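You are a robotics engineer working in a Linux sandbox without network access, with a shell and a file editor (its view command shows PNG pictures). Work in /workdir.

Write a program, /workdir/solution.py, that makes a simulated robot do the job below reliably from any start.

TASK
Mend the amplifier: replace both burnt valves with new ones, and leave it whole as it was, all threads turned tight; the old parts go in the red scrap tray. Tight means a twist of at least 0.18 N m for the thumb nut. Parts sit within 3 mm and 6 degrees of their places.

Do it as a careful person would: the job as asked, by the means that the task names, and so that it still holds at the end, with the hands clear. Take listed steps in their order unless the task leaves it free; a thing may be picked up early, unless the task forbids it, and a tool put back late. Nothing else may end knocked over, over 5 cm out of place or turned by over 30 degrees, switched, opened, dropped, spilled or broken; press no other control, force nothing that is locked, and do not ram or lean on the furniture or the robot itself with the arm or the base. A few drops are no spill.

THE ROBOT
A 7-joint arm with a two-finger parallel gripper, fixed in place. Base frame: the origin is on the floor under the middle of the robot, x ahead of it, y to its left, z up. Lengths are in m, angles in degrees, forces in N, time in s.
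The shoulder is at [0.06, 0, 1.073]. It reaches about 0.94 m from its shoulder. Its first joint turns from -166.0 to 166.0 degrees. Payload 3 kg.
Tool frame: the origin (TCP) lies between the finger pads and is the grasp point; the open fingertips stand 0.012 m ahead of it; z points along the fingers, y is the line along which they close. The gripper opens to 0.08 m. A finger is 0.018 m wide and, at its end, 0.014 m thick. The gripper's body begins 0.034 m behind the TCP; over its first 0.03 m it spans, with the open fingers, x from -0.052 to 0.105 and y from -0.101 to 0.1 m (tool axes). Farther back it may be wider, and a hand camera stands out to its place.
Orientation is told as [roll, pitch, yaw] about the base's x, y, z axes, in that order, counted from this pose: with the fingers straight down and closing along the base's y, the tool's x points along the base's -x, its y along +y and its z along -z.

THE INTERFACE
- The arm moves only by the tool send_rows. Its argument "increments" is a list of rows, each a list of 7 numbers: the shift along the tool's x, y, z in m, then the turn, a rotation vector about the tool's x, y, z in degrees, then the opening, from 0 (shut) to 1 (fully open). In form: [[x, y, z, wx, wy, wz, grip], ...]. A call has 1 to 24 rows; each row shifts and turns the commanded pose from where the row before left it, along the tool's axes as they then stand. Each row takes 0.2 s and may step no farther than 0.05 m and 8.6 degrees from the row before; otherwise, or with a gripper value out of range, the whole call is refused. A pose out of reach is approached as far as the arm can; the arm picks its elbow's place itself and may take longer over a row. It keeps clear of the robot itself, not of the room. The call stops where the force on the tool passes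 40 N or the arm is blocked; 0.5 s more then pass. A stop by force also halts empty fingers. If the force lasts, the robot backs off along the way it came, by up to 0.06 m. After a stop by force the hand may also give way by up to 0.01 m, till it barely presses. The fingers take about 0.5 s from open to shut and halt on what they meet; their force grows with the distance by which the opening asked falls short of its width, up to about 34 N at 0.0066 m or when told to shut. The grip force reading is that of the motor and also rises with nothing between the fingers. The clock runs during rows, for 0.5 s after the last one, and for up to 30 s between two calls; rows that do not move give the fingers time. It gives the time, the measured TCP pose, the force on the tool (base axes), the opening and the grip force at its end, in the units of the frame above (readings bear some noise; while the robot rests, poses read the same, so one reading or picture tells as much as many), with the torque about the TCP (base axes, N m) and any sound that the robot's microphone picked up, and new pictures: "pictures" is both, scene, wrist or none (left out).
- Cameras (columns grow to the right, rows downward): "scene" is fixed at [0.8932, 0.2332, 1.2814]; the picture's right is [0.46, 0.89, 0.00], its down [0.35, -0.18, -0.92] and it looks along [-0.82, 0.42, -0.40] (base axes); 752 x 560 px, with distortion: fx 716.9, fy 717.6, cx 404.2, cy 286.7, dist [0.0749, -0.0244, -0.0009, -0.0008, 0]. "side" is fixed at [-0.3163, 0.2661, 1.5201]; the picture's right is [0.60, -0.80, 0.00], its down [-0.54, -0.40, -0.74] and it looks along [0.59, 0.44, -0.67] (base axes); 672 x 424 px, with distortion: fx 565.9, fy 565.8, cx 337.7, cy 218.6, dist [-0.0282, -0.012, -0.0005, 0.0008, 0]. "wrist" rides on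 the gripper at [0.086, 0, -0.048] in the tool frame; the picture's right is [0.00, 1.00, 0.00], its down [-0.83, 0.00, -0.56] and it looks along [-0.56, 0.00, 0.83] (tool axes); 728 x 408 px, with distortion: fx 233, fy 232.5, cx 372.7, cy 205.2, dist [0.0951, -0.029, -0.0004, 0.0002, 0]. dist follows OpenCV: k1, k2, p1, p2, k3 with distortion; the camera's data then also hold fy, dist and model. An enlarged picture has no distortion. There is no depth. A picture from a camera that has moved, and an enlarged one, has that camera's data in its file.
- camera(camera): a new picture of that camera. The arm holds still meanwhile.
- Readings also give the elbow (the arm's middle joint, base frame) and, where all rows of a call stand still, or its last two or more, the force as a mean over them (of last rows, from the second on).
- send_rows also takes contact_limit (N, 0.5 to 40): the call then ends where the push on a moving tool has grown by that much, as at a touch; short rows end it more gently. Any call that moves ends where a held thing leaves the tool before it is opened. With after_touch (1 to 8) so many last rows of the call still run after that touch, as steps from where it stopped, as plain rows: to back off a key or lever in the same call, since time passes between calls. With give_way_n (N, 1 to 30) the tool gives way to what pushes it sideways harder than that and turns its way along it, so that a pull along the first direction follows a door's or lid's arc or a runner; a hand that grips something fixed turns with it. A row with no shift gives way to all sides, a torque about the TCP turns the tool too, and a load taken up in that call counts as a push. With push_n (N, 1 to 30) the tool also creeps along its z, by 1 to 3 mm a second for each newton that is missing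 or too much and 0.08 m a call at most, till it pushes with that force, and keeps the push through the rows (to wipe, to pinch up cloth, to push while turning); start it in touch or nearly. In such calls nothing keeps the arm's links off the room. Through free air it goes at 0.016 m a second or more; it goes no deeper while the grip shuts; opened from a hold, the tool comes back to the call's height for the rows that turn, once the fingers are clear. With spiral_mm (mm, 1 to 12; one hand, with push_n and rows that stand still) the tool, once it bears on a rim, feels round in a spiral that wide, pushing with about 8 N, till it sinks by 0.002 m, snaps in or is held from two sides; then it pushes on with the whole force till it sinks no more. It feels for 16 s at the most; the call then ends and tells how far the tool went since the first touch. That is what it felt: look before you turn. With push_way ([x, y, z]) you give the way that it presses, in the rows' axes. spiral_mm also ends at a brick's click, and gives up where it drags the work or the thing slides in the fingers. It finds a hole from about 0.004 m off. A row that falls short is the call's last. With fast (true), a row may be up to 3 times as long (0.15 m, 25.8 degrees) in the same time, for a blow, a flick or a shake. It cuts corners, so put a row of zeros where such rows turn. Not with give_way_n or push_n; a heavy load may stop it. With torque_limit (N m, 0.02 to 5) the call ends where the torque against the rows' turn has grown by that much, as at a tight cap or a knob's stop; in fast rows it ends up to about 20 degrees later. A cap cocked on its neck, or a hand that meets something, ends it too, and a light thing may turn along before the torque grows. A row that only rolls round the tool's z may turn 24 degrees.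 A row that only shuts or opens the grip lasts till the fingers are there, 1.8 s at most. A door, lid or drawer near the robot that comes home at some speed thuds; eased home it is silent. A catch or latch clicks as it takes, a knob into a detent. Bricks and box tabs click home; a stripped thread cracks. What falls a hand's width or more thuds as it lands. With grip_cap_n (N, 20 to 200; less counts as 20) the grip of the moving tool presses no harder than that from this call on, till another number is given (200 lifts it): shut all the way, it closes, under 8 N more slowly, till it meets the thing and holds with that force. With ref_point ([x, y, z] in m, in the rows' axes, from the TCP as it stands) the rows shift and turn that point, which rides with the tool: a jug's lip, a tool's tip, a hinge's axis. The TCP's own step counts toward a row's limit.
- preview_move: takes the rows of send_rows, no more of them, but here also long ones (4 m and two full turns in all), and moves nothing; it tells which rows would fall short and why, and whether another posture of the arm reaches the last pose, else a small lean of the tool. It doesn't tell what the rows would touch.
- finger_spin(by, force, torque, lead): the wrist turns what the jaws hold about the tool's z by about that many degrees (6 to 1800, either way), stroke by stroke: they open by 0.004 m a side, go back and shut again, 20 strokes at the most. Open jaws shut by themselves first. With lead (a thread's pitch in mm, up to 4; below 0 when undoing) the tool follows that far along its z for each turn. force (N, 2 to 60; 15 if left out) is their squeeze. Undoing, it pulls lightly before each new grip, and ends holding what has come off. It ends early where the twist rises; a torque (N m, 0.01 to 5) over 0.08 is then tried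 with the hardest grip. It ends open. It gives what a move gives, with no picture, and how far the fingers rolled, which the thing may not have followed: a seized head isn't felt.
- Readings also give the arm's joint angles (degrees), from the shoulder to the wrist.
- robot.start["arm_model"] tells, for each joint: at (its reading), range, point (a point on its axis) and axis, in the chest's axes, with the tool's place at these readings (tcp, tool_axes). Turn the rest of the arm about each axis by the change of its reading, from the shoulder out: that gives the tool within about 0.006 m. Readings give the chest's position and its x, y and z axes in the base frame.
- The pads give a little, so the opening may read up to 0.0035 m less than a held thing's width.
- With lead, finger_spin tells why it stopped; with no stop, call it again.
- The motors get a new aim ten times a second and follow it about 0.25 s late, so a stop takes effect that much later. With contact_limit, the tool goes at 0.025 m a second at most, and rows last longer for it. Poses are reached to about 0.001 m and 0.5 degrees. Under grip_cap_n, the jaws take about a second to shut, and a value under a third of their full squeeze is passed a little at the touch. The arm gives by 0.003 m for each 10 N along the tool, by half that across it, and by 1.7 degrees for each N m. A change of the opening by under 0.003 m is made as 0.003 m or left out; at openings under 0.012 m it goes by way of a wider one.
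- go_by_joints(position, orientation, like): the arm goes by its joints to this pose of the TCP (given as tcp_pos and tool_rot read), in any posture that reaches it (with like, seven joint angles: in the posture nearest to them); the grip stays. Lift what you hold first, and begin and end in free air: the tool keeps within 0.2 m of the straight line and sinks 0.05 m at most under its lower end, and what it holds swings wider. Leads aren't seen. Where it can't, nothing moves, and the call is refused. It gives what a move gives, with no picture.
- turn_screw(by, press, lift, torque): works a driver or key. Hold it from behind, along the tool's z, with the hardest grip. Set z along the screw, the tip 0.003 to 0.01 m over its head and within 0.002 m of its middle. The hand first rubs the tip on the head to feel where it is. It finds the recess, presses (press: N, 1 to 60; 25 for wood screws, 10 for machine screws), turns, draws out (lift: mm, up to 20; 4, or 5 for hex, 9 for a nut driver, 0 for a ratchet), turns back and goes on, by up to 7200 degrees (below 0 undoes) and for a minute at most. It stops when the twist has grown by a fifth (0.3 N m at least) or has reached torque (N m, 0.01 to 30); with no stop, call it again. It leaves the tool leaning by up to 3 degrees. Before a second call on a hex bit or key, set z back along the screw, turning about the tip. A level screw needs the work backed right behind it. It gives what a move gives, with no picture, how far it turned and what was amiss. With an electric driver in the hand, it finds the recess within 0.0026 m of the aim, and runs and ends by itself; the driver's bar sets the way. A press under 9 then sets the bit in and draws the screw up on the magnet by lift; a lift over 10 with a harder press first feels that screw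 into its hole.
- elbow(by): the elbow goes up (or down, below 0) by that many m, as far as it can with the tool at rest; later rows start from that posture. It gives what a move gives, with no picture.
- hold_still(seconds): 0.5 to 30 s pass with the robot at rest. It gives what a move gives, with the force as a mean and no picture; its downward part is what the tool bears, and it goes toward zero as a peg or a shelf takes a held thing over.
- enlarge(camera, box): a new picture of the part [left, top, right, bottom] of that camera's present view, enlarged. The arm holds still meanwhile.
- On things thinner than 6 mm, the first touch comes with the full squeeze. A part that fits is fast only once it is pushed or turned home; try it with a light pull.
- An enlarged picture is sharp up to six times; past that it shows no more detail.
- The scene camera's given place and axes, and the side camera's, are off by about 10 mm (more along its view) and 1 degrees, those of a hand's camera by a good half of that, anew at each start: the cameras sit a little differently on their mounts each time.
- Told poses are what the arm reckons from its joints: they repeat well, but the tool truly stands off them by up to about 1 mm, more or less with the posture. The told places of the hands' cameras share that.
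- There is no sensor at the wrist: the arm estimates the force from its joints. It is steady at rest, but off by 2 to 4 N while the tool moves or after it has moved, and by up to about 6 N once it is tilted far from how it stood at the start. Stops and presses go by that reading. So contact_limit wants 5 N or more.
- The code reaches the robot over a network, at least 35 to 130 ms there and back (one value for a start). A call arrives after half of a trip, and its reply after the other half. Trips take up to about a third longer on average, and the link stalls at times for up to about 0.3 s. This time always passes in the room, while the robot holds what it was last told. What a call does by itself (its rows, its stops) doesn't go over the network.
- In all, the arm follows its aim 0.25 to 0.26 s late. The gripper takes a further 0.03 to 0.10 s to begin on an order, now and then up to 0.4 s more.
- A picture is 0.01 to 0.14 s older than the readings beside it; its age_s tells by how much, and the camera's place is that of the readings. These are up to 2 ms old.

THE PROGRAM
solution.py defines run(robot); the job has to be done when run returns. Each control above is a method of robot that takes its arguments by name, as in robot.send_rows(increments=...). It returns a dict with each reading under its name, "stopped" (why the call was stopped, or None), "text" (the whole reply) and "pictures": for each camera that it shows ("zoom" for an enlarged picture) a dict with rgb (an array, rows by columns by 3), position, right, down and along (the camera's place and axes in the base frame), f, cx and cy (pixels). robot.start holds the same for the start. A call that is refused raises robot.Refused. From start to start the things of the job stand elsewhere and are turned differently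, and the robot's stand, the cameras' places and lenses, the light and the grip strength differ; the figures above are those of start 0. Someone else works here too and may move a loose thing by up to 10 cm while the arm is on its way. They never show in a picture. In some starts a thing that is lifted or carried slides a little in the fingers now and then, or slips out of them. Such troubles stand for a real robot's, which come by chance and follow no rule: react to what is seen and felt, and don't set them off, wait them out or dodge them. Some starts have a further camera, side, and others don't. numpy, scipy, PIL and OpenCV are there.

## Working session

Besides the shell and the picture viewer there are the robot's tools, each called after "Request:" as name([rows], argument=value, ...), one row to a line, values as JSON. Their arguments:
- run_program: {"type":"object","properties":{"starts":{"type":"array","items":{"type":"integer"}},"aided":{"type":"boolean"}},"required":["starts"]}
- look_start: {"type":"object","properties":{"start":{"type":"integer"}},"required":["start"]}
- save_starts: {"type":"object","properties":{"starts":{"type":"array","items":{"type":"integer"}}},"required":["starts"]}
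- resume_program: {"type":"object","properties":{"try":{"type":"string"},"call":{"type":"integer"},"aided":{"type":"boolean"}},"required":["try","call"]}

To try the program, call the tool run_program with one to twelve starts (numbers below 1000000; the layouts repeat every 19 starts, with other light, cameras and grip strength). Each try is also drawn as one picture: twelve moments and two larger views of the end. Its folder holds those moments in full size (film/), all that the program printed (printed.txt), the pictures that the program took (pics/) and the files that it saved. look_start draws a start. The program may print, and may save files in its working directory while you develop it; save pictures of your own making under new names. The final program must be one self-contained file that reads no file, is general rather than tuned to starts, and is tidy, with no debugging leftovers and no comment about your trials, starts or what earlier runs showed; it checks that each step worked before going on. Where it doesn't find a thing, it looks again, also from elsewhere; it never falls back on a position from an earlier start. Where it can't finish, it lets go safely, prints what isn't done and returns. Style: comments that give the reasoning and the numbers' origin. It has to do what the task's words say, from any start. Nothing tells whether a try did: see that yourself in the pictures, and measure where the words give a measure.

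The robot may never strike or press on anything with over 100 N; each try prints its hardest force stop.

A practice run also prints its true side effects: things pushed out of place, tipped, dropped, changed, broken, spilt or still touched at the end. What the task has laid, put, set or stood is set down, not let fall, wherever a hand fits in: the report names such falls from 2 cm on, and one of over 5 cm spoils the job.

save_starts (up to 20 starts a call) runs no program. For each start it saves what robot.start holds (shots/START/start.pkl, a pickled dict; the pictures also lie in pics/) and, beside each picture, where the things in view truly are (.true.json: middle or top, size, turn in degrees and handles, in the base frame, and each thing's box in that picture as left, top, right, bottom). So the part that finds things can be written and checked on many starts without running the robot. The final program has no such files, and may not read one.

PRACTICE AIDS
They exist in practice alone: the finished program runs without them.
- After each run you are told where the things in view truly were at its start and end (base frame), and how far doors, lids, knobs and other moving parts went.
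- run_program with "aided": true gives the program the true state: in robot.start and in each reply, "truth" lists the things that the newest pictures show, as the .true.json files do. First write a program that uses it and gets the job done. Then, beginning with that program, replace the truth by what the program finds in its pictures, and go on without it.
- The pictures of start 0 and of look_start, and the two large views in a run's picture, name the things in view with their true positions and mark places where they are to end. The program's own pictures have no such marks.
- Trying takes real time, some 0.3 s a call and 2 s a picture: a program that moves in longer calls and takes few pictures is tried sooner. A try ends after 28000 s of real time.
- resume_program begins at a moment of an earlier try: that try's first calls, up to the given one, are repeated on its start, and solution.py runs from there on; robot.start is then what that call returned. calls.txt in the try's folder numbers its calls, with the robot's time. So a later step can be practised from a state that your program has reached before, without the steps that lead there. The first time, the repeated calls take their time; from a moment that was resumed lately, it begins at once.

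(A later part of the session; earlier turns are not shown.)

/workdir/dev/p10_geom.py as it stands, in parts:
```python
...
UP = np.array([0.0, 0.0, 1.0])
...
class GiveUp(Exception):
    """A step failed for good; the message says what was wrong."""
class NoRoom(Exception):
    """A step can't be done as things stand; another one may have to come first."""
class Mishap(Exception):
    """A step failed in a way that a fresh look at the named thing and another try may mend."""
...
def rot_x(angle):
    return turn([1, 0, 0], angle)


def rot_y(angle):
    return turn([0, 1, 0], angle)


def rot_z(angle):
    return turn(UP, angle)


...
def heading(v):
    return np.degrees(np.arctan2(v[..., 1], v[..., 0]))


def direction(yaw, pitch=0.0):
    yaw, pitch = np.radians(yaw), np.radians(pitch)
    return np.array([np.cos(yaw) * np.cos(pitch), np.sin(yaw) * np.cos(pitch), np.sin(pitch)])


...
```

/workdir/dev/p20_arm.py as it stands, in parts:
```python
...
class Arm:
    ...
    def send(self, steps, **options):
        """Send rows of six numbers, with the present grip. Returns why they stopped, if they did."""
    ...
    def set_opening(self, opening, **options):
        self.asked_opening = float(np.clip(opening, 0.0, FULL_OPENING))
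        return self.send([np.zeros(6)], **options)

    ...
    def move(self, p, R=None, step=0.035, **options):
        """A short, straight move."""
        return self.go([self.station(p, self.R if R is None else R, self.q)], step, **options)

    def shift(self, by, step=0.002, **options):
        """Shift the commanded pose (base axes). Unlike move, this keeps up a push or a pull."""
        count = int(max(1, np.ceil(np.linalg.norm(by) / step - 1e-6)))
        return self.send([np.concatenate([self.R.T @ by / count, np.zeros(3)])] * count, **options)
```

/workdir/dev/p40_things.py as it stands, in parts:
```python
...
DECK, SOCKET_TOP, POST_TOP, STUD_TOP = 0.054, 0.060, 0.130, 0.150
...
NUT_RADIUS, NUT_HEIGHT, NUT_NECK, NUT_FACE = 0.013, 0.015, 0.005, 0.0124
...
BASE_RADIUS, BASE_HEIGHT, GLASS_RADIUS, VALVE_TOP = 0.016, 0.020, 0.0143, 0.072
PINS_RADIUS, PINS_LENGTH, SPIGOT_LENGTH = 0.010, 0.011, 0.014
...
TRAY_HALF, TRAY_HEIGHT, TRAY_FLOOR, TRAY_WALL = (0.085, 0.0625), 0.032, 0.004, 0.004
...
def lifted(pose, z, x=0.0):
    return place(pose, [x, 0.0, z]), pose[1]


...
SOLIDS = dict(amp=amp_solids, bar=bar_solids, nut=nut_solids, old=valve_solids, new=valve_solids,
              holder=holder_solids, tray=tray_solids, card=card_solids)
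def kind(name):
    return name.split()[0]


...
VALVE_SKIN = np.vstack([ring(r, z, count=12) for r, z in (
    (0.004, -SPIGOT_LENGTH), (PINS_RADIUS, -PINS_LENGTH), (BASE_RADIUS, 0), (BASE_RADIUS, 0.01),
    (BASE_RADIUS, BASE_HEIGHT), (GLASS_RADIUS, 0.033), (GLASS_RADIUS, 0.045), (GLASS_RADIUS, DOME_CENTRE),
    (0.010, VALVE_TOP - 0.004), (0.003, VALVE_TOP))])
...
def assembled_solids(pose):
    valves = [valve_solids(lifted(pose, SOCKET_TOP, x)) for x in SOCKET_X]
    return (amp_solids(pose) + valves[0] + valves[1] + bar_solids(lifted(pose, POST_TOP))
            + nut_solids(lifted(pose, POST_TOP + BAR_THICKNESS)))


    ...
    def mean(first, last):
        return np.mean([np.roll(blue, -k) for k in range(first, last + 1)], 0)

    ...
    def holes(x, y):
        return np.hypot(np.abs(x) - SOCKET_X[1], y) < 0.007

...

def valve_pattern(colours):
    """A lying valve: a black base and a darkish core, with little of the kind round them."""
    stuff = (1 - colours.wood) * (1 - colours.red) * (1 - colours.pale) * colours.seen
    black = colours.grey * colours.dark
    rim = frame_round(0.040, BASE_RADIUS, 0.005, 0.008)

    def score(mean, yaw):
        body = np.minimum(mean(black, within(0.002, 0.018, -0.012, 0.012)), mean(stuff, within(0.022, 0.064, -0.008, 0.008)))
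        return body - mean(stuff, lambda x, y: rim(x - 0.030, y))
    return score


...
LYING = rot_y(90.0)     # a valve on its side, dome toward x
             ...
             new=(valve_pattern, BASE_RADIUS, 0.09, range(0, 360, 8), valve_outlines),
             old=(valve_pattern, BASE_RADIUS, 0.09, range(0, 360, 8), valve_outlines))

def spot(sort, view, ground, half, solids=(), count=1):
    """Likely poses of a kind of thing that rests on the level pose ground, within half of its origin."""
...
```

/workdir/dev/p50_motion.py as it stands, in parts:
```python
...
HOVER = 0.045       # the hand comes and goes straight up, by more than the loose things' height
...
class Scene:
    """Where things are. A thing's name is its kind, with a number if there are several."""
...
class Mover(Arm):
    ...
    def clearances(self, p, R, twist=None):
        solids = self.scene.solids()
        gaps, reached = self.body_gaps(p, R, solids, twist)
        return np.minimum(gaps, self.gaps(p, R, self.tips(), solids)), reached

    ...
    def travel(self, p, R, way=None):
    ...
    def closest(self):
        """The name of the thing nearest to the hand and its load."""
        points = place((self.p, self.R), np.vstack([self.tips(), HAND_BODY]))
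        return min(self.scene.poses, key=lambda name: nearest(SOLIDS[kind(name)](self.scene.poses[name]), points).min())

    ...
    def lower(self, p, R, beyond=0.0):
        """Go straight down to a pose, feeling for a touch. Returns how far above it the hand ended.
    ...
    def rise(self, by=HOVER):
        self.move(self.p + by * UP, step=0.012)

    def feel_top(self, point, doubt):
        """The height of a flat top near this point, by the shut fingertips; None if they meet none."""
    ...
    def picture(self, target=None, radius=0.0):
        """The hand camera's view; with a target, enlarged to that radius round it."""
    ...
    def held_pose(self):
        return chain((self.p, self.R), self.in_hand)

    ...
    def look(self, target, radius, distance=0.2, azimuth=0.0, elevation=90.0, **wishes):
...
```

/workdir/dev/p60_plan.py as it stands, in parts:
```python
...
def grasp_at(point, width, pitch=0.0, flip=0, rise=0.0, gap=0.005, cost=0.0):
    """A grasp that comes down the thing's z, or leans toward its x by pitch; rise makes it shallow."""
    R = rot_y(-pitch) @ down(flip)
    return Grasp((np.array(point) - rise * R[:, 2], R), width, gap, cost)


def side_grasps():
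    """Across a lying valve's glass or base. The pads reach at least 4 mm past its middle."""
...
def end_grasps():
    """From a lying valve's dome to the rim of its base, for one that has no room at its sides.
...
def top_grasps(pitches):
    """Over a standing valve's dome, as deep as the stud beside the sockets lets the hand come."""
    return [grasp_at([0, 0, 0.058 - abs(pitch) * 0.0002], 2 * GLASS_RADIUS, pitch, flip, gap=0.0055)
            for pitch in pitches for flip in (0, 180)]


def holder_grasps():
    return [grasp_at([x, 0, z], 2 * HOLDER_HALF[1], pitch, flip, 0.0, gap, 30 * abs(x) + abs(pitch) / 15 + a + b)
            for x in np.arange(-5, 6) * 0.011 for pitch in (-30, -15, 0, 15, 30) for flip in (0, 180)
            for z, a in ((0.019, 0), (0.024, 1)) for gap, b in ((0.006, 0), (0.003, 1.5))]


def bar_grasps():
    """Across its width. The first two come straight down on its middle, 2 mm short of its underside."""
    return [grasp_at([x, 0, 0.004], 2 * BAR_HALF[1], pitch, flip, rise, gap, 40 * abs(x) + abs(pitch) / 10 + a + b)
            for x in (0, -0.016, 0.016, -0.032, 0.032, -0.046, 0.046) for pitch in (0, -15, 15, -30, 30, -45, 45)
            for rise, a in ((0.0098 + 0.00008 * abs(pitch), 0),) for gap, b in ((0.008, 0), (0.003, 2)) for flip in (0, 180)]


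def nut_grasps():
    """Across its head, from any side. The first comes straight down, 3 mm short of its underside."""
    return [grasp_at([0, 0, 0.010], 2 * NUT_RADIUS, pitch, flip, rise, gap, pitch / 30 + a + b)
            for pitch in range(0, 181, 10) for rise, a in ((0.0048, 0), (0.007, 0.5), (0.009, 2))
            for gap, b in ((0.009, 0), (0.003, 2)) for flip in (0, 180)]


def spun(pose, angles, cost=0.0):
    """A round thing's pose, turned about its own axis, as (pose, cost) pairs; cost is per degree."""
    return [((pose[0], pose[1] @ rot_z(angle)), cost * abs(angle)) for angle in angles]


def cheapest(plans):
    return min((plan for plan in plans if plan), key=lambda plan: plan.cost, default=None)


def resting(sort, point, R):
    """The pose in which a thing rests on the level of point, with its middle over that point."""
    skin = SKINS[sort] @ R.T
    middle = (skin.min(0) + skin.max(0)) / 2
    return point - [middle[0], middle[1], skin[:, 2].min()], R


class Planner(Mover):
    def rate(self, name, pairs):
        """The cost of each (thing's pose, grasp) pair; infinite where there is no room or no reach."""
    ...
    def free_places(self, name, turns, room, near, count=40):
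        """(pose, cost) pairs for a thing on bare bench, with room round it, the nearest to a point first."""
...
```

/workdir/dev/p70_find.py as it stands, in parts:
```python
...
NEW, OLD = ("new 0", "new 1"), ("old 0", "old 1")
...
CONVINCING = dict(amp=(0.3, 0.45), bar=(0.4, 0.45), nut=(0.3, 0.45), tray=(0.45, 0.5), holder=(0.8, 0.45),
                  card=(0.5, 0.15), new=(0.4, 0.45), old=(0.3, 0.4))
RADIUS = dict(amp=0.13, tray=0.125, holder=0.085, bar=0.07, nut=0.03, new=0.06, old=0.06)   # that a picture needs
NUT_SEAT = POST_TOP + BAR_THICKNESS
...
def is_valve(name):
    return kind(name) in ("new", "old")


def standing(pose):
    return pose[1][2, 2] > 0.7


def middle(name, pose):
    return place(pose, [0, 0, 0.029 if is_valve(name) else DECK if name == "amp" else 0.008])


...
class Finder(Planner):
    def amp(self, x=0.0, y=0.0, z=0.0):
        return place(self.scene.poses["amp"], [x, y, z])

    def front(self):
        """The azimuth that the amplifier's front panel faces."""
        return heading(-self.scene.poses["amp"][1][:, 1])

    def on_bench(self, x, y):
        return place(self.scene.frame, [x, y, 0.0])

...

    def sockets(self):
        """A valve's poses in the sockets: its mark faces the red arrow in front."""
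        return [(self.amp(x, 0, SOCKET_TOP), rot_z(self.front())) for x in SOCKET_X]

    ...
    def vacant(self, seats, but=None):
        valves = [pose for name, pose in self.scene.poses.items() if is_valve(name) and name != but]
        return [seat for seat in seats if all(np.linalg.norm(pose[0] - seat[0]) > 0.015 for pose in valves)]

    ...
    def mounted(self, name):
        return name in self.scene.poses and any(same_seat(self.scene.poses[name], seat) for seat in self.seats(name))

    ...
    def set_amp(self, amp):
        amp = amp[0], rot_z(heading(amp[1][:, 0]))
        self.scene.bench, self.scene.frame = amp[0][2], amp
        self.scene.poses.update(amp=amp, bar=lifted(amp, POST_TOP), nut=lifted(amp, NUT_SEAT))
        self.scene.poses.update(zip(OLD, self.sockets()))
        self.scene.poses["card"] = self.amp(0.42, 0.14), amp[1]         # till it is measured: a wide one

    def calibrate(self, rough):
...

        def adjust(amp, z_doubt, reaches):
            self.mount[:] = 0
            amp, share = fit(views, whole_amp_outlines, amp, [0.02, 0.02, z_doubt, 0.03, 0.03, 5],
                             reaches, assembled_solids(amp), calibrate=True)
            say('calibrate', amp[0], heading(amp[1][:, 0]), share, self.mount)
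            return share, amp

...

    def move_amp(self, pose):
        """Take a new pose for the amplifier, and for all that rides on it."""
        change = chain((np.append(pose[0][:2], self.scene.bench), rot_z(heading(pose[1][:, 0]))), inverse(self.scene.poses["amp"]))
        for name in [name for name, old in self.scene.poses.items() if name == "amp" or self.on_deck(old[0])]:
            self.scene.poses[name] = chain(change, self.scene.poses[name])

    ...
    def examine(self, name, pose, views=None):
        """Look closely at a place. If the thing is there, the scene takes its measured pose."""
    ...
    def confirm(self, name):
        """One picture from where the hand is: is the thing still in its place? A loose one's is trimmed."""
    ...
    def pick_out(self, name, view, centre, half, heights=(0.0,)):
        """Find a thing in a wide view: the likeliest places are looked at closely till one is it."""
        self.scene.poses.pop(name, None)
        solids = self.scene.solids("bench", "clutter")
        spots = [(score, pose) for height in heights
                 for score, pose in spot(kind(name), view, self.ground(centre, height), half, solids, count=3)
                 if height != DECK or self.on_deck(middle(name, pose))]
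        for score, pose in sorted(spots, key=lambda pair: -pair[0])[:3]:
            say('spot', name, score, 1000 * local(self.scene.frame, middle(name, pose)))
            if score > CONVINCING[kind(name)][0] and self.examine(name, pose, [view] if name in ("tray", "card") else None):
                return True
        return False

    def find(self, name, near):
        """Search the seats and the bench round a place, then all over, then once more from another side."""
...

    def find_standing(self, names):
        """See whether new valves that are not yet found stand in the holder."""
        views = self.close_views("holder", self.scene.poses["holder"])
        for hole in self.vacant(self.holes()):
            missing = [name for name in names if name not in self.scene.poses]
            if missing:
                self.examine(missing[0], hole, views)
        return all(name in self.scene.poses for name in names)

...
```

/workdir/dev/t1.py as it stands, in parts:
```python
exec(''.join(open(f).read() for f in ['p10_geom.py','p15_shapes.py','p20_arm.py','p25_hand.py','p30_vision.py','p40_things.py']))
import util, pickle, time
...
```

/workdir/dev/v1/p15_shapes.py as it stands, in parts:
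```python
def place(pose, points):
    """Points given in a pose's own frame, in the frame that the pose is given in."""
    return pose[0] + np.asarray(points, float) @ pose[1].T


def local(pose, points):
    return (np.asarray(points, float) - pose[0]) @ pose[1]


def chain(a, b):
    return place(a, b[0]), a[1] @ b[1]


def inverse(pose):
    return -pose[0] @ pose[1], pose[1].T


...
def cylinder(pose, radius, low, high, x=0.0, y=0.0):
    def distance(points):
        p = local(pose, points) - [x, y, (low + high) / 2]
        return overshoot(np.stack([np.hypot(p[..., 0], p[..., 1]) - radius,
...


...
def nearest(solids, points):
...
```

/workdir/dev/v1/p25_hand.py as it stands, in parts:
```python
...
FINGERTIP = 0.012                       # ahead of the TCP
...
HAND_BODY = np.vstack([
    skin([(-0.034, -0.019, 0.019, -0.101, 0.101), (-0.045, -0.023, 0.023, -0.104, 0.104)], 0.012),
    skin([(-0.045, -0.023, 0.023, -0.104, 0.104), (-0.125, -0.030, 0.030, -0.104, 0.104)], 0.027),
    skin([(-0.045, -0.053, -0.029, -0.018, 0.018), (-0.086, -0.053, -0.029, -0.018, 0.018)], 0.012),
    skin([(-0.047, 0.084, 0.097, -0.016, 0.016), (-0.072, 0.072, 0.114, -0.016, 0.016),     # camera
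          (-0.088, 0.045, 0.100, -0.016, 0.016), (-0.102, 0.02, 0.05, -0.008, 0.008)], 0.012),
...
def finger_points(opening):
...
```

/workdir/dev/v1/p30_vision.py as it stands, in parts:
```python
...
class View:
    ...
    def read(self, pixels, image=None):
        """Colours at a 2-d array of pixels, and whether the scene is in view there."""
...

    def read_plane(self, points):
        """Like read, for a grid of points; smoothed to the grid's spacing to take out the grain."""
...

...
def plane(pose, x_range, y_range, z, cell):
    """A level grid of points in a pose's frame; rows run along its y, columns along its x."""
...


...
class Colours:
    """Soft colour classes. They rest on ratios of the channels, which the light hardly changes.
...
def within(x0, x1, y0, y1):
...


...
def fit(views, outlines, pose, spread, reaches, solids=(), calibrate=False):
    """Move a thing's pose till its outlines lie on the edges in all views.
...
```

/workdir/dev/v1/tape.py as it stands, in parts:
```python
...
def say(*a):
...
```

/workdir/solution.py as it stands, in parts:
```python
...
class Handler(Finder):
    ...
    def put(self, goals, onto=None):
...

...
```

View /workdir/pics/a.png

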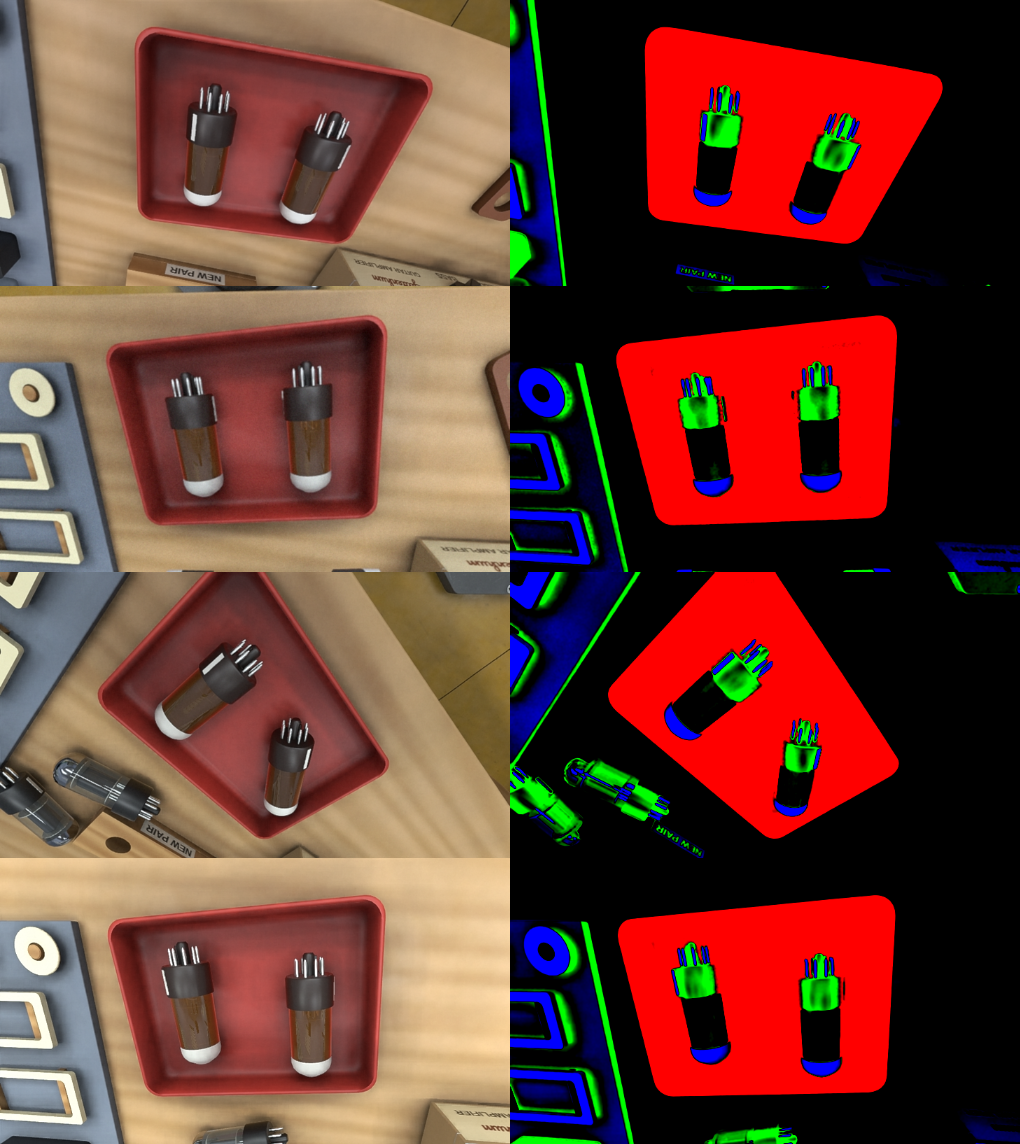

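```bash
cd /workdir/dev; python3 - <<'EOF'
s=open('p40_things.py').read()
s=s.replace('''def valve_pattern(colours):
    """A lying valve: a black base and a darkish core, with little of the kind round them."""
    stuff = (1 - colours.wood) * (1 - colours.red) * (1 - colours.pale) * colours.seen
''','''def burnt_pattern(colours):
    """A lying old valve: a black base, brown glass and a dome gone white."""
    black, brown = colours.grey * colours.dark, (1 - colours.grey) * (1 - colours.red) * colours.seen
    return lambda mean, yaw: np.minimum.reduce([mean(black, within(0.002, 0.018, -0.010, 0.010)),
                                                mean(brown, within(0.026, 0.054, -0.009, 0.009)),
                                                mean(colours.grey * (1 - black), within(0.063, 0.070, -0.006, 0.006))])


def valve_pattern(colours):
    """A lying new valve: a black base and a darkish core, with little of the kind round them."""
    stuff = (1 - colours.wood) * (1 - colours.brown) * (1 - colours.red) * (1 - colours.pale) * colours.seen
''')
s=s.replace("old=(valve_pattern,","old=(burnt_pattern,")
open('p40_things.py','w').write(s)

s=open('p70_find.py').read()
a=s.index('        def adjust(amp, z_doubt'); b=s.index('    def move_amp(self')
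s=s[:a]+'''        def adjust(amp, z_doubt):
            """The best of two fits, one that looks for the edges up to 14 mm away and one up to 6."""
            fits = []
            for first in ([0.014, 0.01], []):
                self.mount[:] = 0
                pose, share = fit(views, whole_amp_outlines, amp, [0.02, 0.02, z_doubt, 0.03, 0.03, 5],
                                  first + [0.006, 0.003, 0.002, 0.0015, 0.001], assembled_solids(amp), calibrate=True)
                say('calibrate', pose[0], heading(pose[1][:, 0]), share, self.mount)
                fits.append((share, pose, self.mount.copy()))
            share, pose, self.mount[:] = max(fits, key=lambda entry: entry[0])
            self.set_amp(pose)
            return share

        if adjust(rough, 0.005) > 0.3:
            # The pictures hardly tell the amplifier's height from the camera's; a touch on the nut does.
            top = self.feel_top(self.amp(z=NUT_SEAT + NUT_HEIGHT), 0.018)
            if top is not None and adjust(lifted(self.scene.frame, top - self.amp(z=NUT_SEAT + NUT_HEIGHT)[2]), 0.0001) > 0.6:
                return True
        self.mount[:], self.scene = 0, Scene()
        return False

'''+s[b:]
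s=s.replace('''    def sockets(self):''','''    def in_tray(self, point):
        return "tray" in self.scene.poses and np.all(np.abs(local(self.scene.poses["tray"], point)) < [*TRAY_HALF, 0.05])

    def sockets(self):''')
s=s.replace('''            say('spot', name, score,''','''            pose = pose[0] + TRAY_FLOOR * UP * self.in_tray(middle(name, pose)), pose[1]
            say('spot', name, score,''')
s=s.replace('''    def find_standing(self''','''    def count_scrap(self):
        """Look into the tray. Returns how many valves' worth of its red is covered, and their poses."""
        for _ in range(3):
            last = self.scene.poses["tray"]
            view = self.look(last[0], RADIUS["tray"], 0.24, self.front(), 88)
            if self.examine("tray", last, [view]):
                floor = lifted(self.scene.poses["tray"], TRAY_FLOOR)
                x, y = np.subtract(TRAY_HALF, TRAY_WALL + 0.002)
                colours = Colours(*view.read_plane(plane(floor, (-x, x), (-y, y), BASE_RADIUS, 0.001)))
                count = np.sum(colours.seen & (colours.red < 0.5)) / 2100       # mm2 of a lying valve
                spots = spot("old", view, floor, TRAY_HALF, count=2)
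                say('scrap', count, [round(float(score), 2) for score, _ in spots])
                return count, [pose for score, pose in spots if score > CONVINCING["old"][0] and self.in_tray(pose[0])]
            self.find("tray", last[0])
        raise GiveUp("the tray does not stay in its place")

    def find_standing(self''')
open('p70_find.py','w').write(s)
EOF
cat > p80_handle.py <<'EOF'


# ---------------------------------------------------------------------------------------------
# Taking and putting.
# ---------------------------------------------------------------------------------------------

GRIP = 40.0             # N; above what the jaws have, but under a cap they shut gently
STILL = np.zeros(6)


class Handler(Finder):
    def __init__(self, robot):
        self.grasp = None       # the latest one
        self.doubted = {}       # the last known poses of things that have to be looked at again
        self.vetoed = None      # the thing that a picture from the hover has just failed to show
        super().__init__(robot)

    def note(self, reply):
        """Every reply is checked for a slip."""
        super().note(reply)
        name = self.held
        if name:
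            gone = self.opening < 0.005 or "left the tool" in (reply["stopped"] or "")
            if gone or abs(self.opening - self.grasp.width) > 0.006:
                self.doubted[name] = self.held_pose()
                self.held, self.grasp = None if gone else name, self.grasp._replace(width=self.opening)
                raise Mishap(name, "it slipped out of the fingers" if gone else "it turned in the fingers")
        return reply

    def check_from_hover(self, name):
        """Things get moved. A view may also just be a poor one, so it can't object twice running."""
        if not self.confirm(name) and self.vetoed != name:
            self.vetoed = name
            raise Mishap(name, "it does not seem to be where it was")
        self.vetoed = None

    def fail(self, tool, name, message):
        """Give up this try; the next one will avoid this pose of the tool if it can."""
        self.failed.append(tool)
        raise Mishap(name, message)

    def grip(self, plan):
        """Go to a thing, look at it once more from just above, and shut the jaws on it."""
        name, grasp = plan.name, plan.grasp
        tool = chain(plan.start, grasp.pose)
        say('PLAN', name, plan.cost, 1000 * grasp.pose[0], grasp.pose[1][:, 2], 1000 * grasp.width, 'goal', 1000 * local(self.scene.frame, middle(name, plan.goal)))
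        self.grasp, self.asked_opening = grasp, grasp.width + 2 * grasp.gap
        self.travel(tool[0] + HOVER * UP, tool[1])
        before = self.scene.poses[name]
        self.check_from_hover(name)
        p, R = chain(self.scene.poses[name], chain(inverse(before), tool))
        self.move(p + 0.028 * UP, R)
        if self.lower(p, R) > 0.003:
            self.fail(tool, name, "a finger met something on its way down")
        self.set_opening(0.0, grip_cap_n=GRIP)
        # The pads give, so the opening reads up to 3.5 mm short.
        if not -0.004 < self.opening - grasp.width < 0.003:
            self.fail(tool, name, "the jaws did not shut to its width")
        self.hold(name)

    def hold(self, name):
        self.held, self.in_hand = name, inverse(self.grasp.pose)
        self.scene.poses.pop(name, None)

    def take(self, plan):
        """Grip a thing and lift it. The bar comes off its stud and then straight out over the front."""
        off_stud = plan.name == "bar" and self.mounted("bar")
        self.grip(plan)
        self.rise(STUD_TOP - POST_TOP + 0.006 if off_stud else HOVER)
        if off_stud:
            self.step_out()

    def step_out(self):
        """From over the stud to over the bench; between the amplifier's parts the hand can't pick up."""
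        self.move(self.p + 0.08 * direction(self.front()), step=0.02)

    def carry(self, goals, hover=HOVER):
        """Bring the held thing over the best of these goals, and return the tool's pose for it."""
        costs = self.rate(self.held, [(pose, self.grasp) for pose, _ in goals]) + [cost for _, cost in goals] if goals else []
        if not np.isfinite(costs).any():
            raise NoRoom(f"there is no room where {self.held} should go")
        p, R = chain(goals[np.argmin(costs)][0], self.grasp.pose)
        self.travel(p + hover * UP, R)
        self.picture(middle(self.held, self.held_pose()), 0.06)  #DEV
        return p, R

    def open_jaws(self):
        self.set_opening(self.grasp.width + 2 * self.grasp.gap)

    def release(self, tool):
        """Let go of the held thing, which should now rest as that pose of the tool has it."""
        name, self.held = self.held, None
        self.scene.poses[name] = self.doubted[name] = chain(tool, self.in_hand)
        self.open_jaws()
        self.rise()

    def set_down(self, p, R):
        """Lower the held thing till it touches. If that is much too soon, something is in the way."""
        self.move(p + 0.028 * UP, R)
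        if self.lower(p, R, beyond=0.015) > 0.012:
            self.scene.clutter.append(cylinder((self.held_pose()[0], np.eye(3)), 0.02, -0.05, 0.0))
            self.fail((p, R), self.closest(), f"{self.held} met something on its way down")
        self.release((p, R))

    def feel_in(self, p, R, rim, spiral):
        """Lower a part into its place; if it lands on a rim, this high up, feel round for the way in.

        Returns how far above its place it ends.
        """
        self.move(p + (rim + 0.010) * UP, R)
        if self.lower(p, R, beyond=0.008) > rim * 0.6:
            self.send([STILL] * 3, push_n=8, push_way=(self.R.T @ -UP).tolist(), spiral_mm=spiral)
            say('spiral', 1000 * (self.p - p))
        return self.p[2] - p[2]

    def push_home(self):
        """Push harder in steps of about 4 N till the socket snaps, then ease off without pulling.

        It snaps at about 22 N, and a few millimetres of pull would pop the valve out again.
        """
        snapped, stopped, pushed = False, None, 0.0
        while not (snapped or stopped) and self.force[2] < 32 and pushed < 0.034:
            stopped = self.shift(-0.002 * UP)
            pushed = 0.0 if stopped else pushed + 0.002     # a stop takes the push back by itself
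            snapped = "snap" in self.reply["text"]
        say('pushed', pushed, self.p, self.force, snapped)
        self.shift(max(0.0, pushed - 0.002) * UP)
        return snapped

    def back_off(self):
        """After a mishap: open the jaws unless they hold something properly, and get clear."""
        if not self.held and self.asked_opening < self.opening + 0.002:
            self.set_opening(self.opening + 0.01)
        if self.clearances(self.p[None], self.R[None])[0][0] < 0.02:
            self.rise()

    def let_go_here(self):
        """The last resort: set the held thing down on whatever is under it."""
        self.lower(np.append(self.p[:2], self.scene.bench + FINGERTIP), self.R)
        self.release((self.p, self.R))
EOF
cat > p85_job.py <<'EOF'


# ---------------------------------------------------------------------------------------------
# Where each thing can be held, and where it can be put.
# ---------------------------------------------------------------------------------------------

class Porter(Handler):
    def holds(self, name):
        """Pairs of grasps and of poses in which the thing can be taken for what it is."""
        pose = self.scene.poses[name]
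        if name == "nut":
            return [(nut_grasps(), spun(pose, range(0, 360, 15)))]
        if name == "bar":
            return [(bar_grasps(), [(pose, 0)])]
        if name == "holder":
            # At the end of its reach the hand has to lean; the jaws then tip the light block a little.
            tipped = [(chain(pose, (0.018 * (UP - rot_x(a) @ UP), rot_x(a))), abs(a) / 3) for a in (0, -8, 8)]
            return [(holder_grasps(), tipped)]
        if standing(pose):
            return [(top_grasps(range(-40, 41, 10)), spun(pose, range(0, 360, 15)))]
        # A lying valve is round, so the jaws may close a little off the level.
        return [(side_grasps(), spun(pose, range(-24, 25, 6), 0.1)), (end_grasps(), spun(pose, range(-48, 49, 8), 0.02))]

    def plan_move(self, name, goals):
        return cheapest([self.plan(name, grasps, starts, goals) for grasps, starts in self.holds(name)])

    def parking(self, name, count=60):
        """Places on the bare bench in front of the amplifier, where the hand has room at a thing."""
        if is_valve(name):
            return self.open_places(name)
        if name == "holder":
            p, R = self.scene.poses[name] if name in self.scene.poses else self.holder_home
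            turns = [(R @ rot_z(yaw), abs(yaw) / 30) for yaw in (0, -15, 15, 90)]
            return self.free_places(name, turns, 0.006, p, 400)
        turns = [(rot_z(self.front() + yaw), 0) for yaw in range(0, 360, 30)]
        return self.free_places(name, turns, 0.02, self.on_bench(-0.03, -0.15) if name == "bar" else self.on_bench(-0.13, -0.11), count)

    def open_places(self, name):
        """Where a valve lies so that the hand can take it by its sides, leaning over its dome."""
        turns = [(rot_z(self.front() + yaw) @ rot_y(92), 0) for yaw in range(-60, 61, 30)]
        places = self.free_places(name, turns, 0.012, self.on_bench(0.10, -0.13))
        after = self.rate(name, [(pose, grasp_at([0, 0, 0.049], 2 * GLASS_RADIUS, 70, 180, 0.005)) for pose, _ in places])
        return [(pose, cost + more) for (pose, cost), more in zip(places, after) if np.isfinite(more)]

    def tray_places(self, name):
        """A valve comes out upright, so its base is set on the tray's floor with its dome still raised."""
        tray, places = self.scene.poses["tray"], []
        solids = self.scene.solids(name, "bench")
        for x, y in ((-0.04, 0), (0.04, 0), (0, -0.025), (0, 0.025), (-0.02, -0.02), (0.02, 0.02), (0, 0)):
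            for yaw in range(0, 360, 45):
                flat = resting("old", place(tray, [x, y, TRAY_FLOOR]), tray[1] @ rot_z(yaw) @ LYING)
                room = nearest(solids, place(flat, VALVE_SKIN) + 0.012 * UP).min()
                for raised in (0, 15, 30) if room > 0.005 else ():
                    R = flat[1] @ rot_y(-raised)
                    p = np.append(flat[0][:2], resting("old", place(tray, [0, 0, TRAY_FLOOR]), R)[0][2])
                    places.append(((p, R), raised / 8 + 2 * (x == y == 0) - 50 * room))
        return places

    def hole_places(self):
        return [pair for hole in self.vacant(self.holes()) for pair in spun(hole, range(0, 360, 15))]

    def move_to(self, plan):
        self.take(plan)
        self.set_down(*self.carry([(plan.goal, 0)]))

    def stand_in_holder(self):
        """The leaning hand hides the holder from its camera, so the touch has to tell that it is in."""
        tool = self.carry(self.hole_places())
        if abs(self.feel_in(*tool, SPIGOT_LENGTH, 8)) > 0.006:
            self.fail(tool, "holder", f"{self.held} does not go into it")
        self.release(tool)

    def put_away(self):
        """Get the held thing out of the hand, to a place from where it can be taken afresh."""
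        if kind(self.held) == "old":
            with contextlib.suppress(NoRoom):
                tool = self.carry(self.tray_places(self.held))
                self.check_from_hover("tray")
                return self.set_down(*tool)
        if kind(self.held) == "new" and self.in_hand[1][2, 2] < -0.1:
            with contextlib.suppress(NoRoom):
                return self.stand_in_holder()
        with contextlib.suppress(NoRoom):
            return self.set_down(*self.carry(self.parking(self.held)))
        self.let_go_here()

    def make_room(self, planner, but):
        """Move a loose thing away that keeps the planner from finding a plan."""
        loose = [name for name in ("holder", "bar", "nut", *NEW) if name not in but and not self.mounted(name)]
        if len(self.vacant(self.holes())) < 2:
            loose.remove("holder")
        for names in [[name] for name in loose] + [loose]:
            poses = {name: self.scene.poses.pop(name) for name in names if name != "holder"}
            self.scene.ignored = names
            wanted = planner()
            self.scene.ignored = []
            self.scene.poses.update(poses)
            if wanted is None:
                continue
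            tools = [chain(pose, wanted.grasp.pose) for pose in (wanted.start, wanted.goal)]
            hand = np.vstack([place(tool, np.vstack([HAND_BODY, *finger_points(wanted.grasp.width + 0.02)])) for tool in tools])

            def gap(name, pose):
                return nearest(SOLIDS[kind(name)](pose), hand).min()

            name = min(names, key=lambda name: gap(name, self.scene.poses[name]))
            plan = self.plan_move(name, [(pose, cost) for pose, cost in self.parking(name) if gap(name, pose) > 0.008][:60])
            if plan:
                return self.move_to(plan)
        raise NoRoom("nothing can be moved so as to give the hand room")


# ---------------------------------------------------------------------------------------------
# The job. Each step is chosen from how things stand, so it goes on from any mishap.
# ---------------------------------------------------------------------------------------------

PITCH = 0.8             # mm, of the M5 stud
TIGHT = 0.30            # N m; well over the 0.18 asked for


class Job(Porter):
    def __init__(self, robot):
        super().__init__(robot)
        self.plugged = set()    # new valves that have snapped in
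        self.cleared = set()    # new valves that lie where they were put to be taken by their sides
        self.tight = False
        self.holder_home = self.bar_home = None

    def choose(self, name, grasps, starts, goals):
        plan = self.plan(name, grasps, starts, goals)
        if plan is None:
            raise NoRoom(f"there is no room to move {name}")
        return plan

    def spin(self, **arguments):
        """The jaws open between the strokes, so the nut does not count as held meanwhile."""
        self.scene.poses["nut"], self.held = self.held_pose(), None
        reply = self.note(self.robot.finger_spin(force=20, **arguments))
        self.scene.poses["nut"] = self.held_pose()
        say('spin', 1000 * (self.held_pose()[0] - self.amp(z=NUT_SEAT)))
        return reply["stopped"] or ""

    def grip_mounted_nut(self):
        starts = spun(self.scene.poses["nut"], range(0, 360, 15))
        self.grip(self.choose("nut", nut_grasps()[:1], starts, starts))

    def take_nut_off(self):
        self.grip_mounted_nut()
        self.tight = False
        # The thread is 7.5 turns long, and a call makes about 2.5.
        for _ in range(6):
            stopped = self.spin(by=-1800, torque=1.0, lead=-PITCH)
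            if "come off" in stopped:
                self.hold("nut")
                self.set_opening(0.0)
                self.move(np.append(self.p[:2], self.p[2] + self.amp(z=STUD_TOP + 0.006)[2] - self.held_pose()[0][2]), step=0.005)
                self.step_out()
                return self.put_away()
            self.hold("nut")
            self.held = None
        raise Mishap("nut", "it does not come off")
EOF
```

```text
(no output)
```

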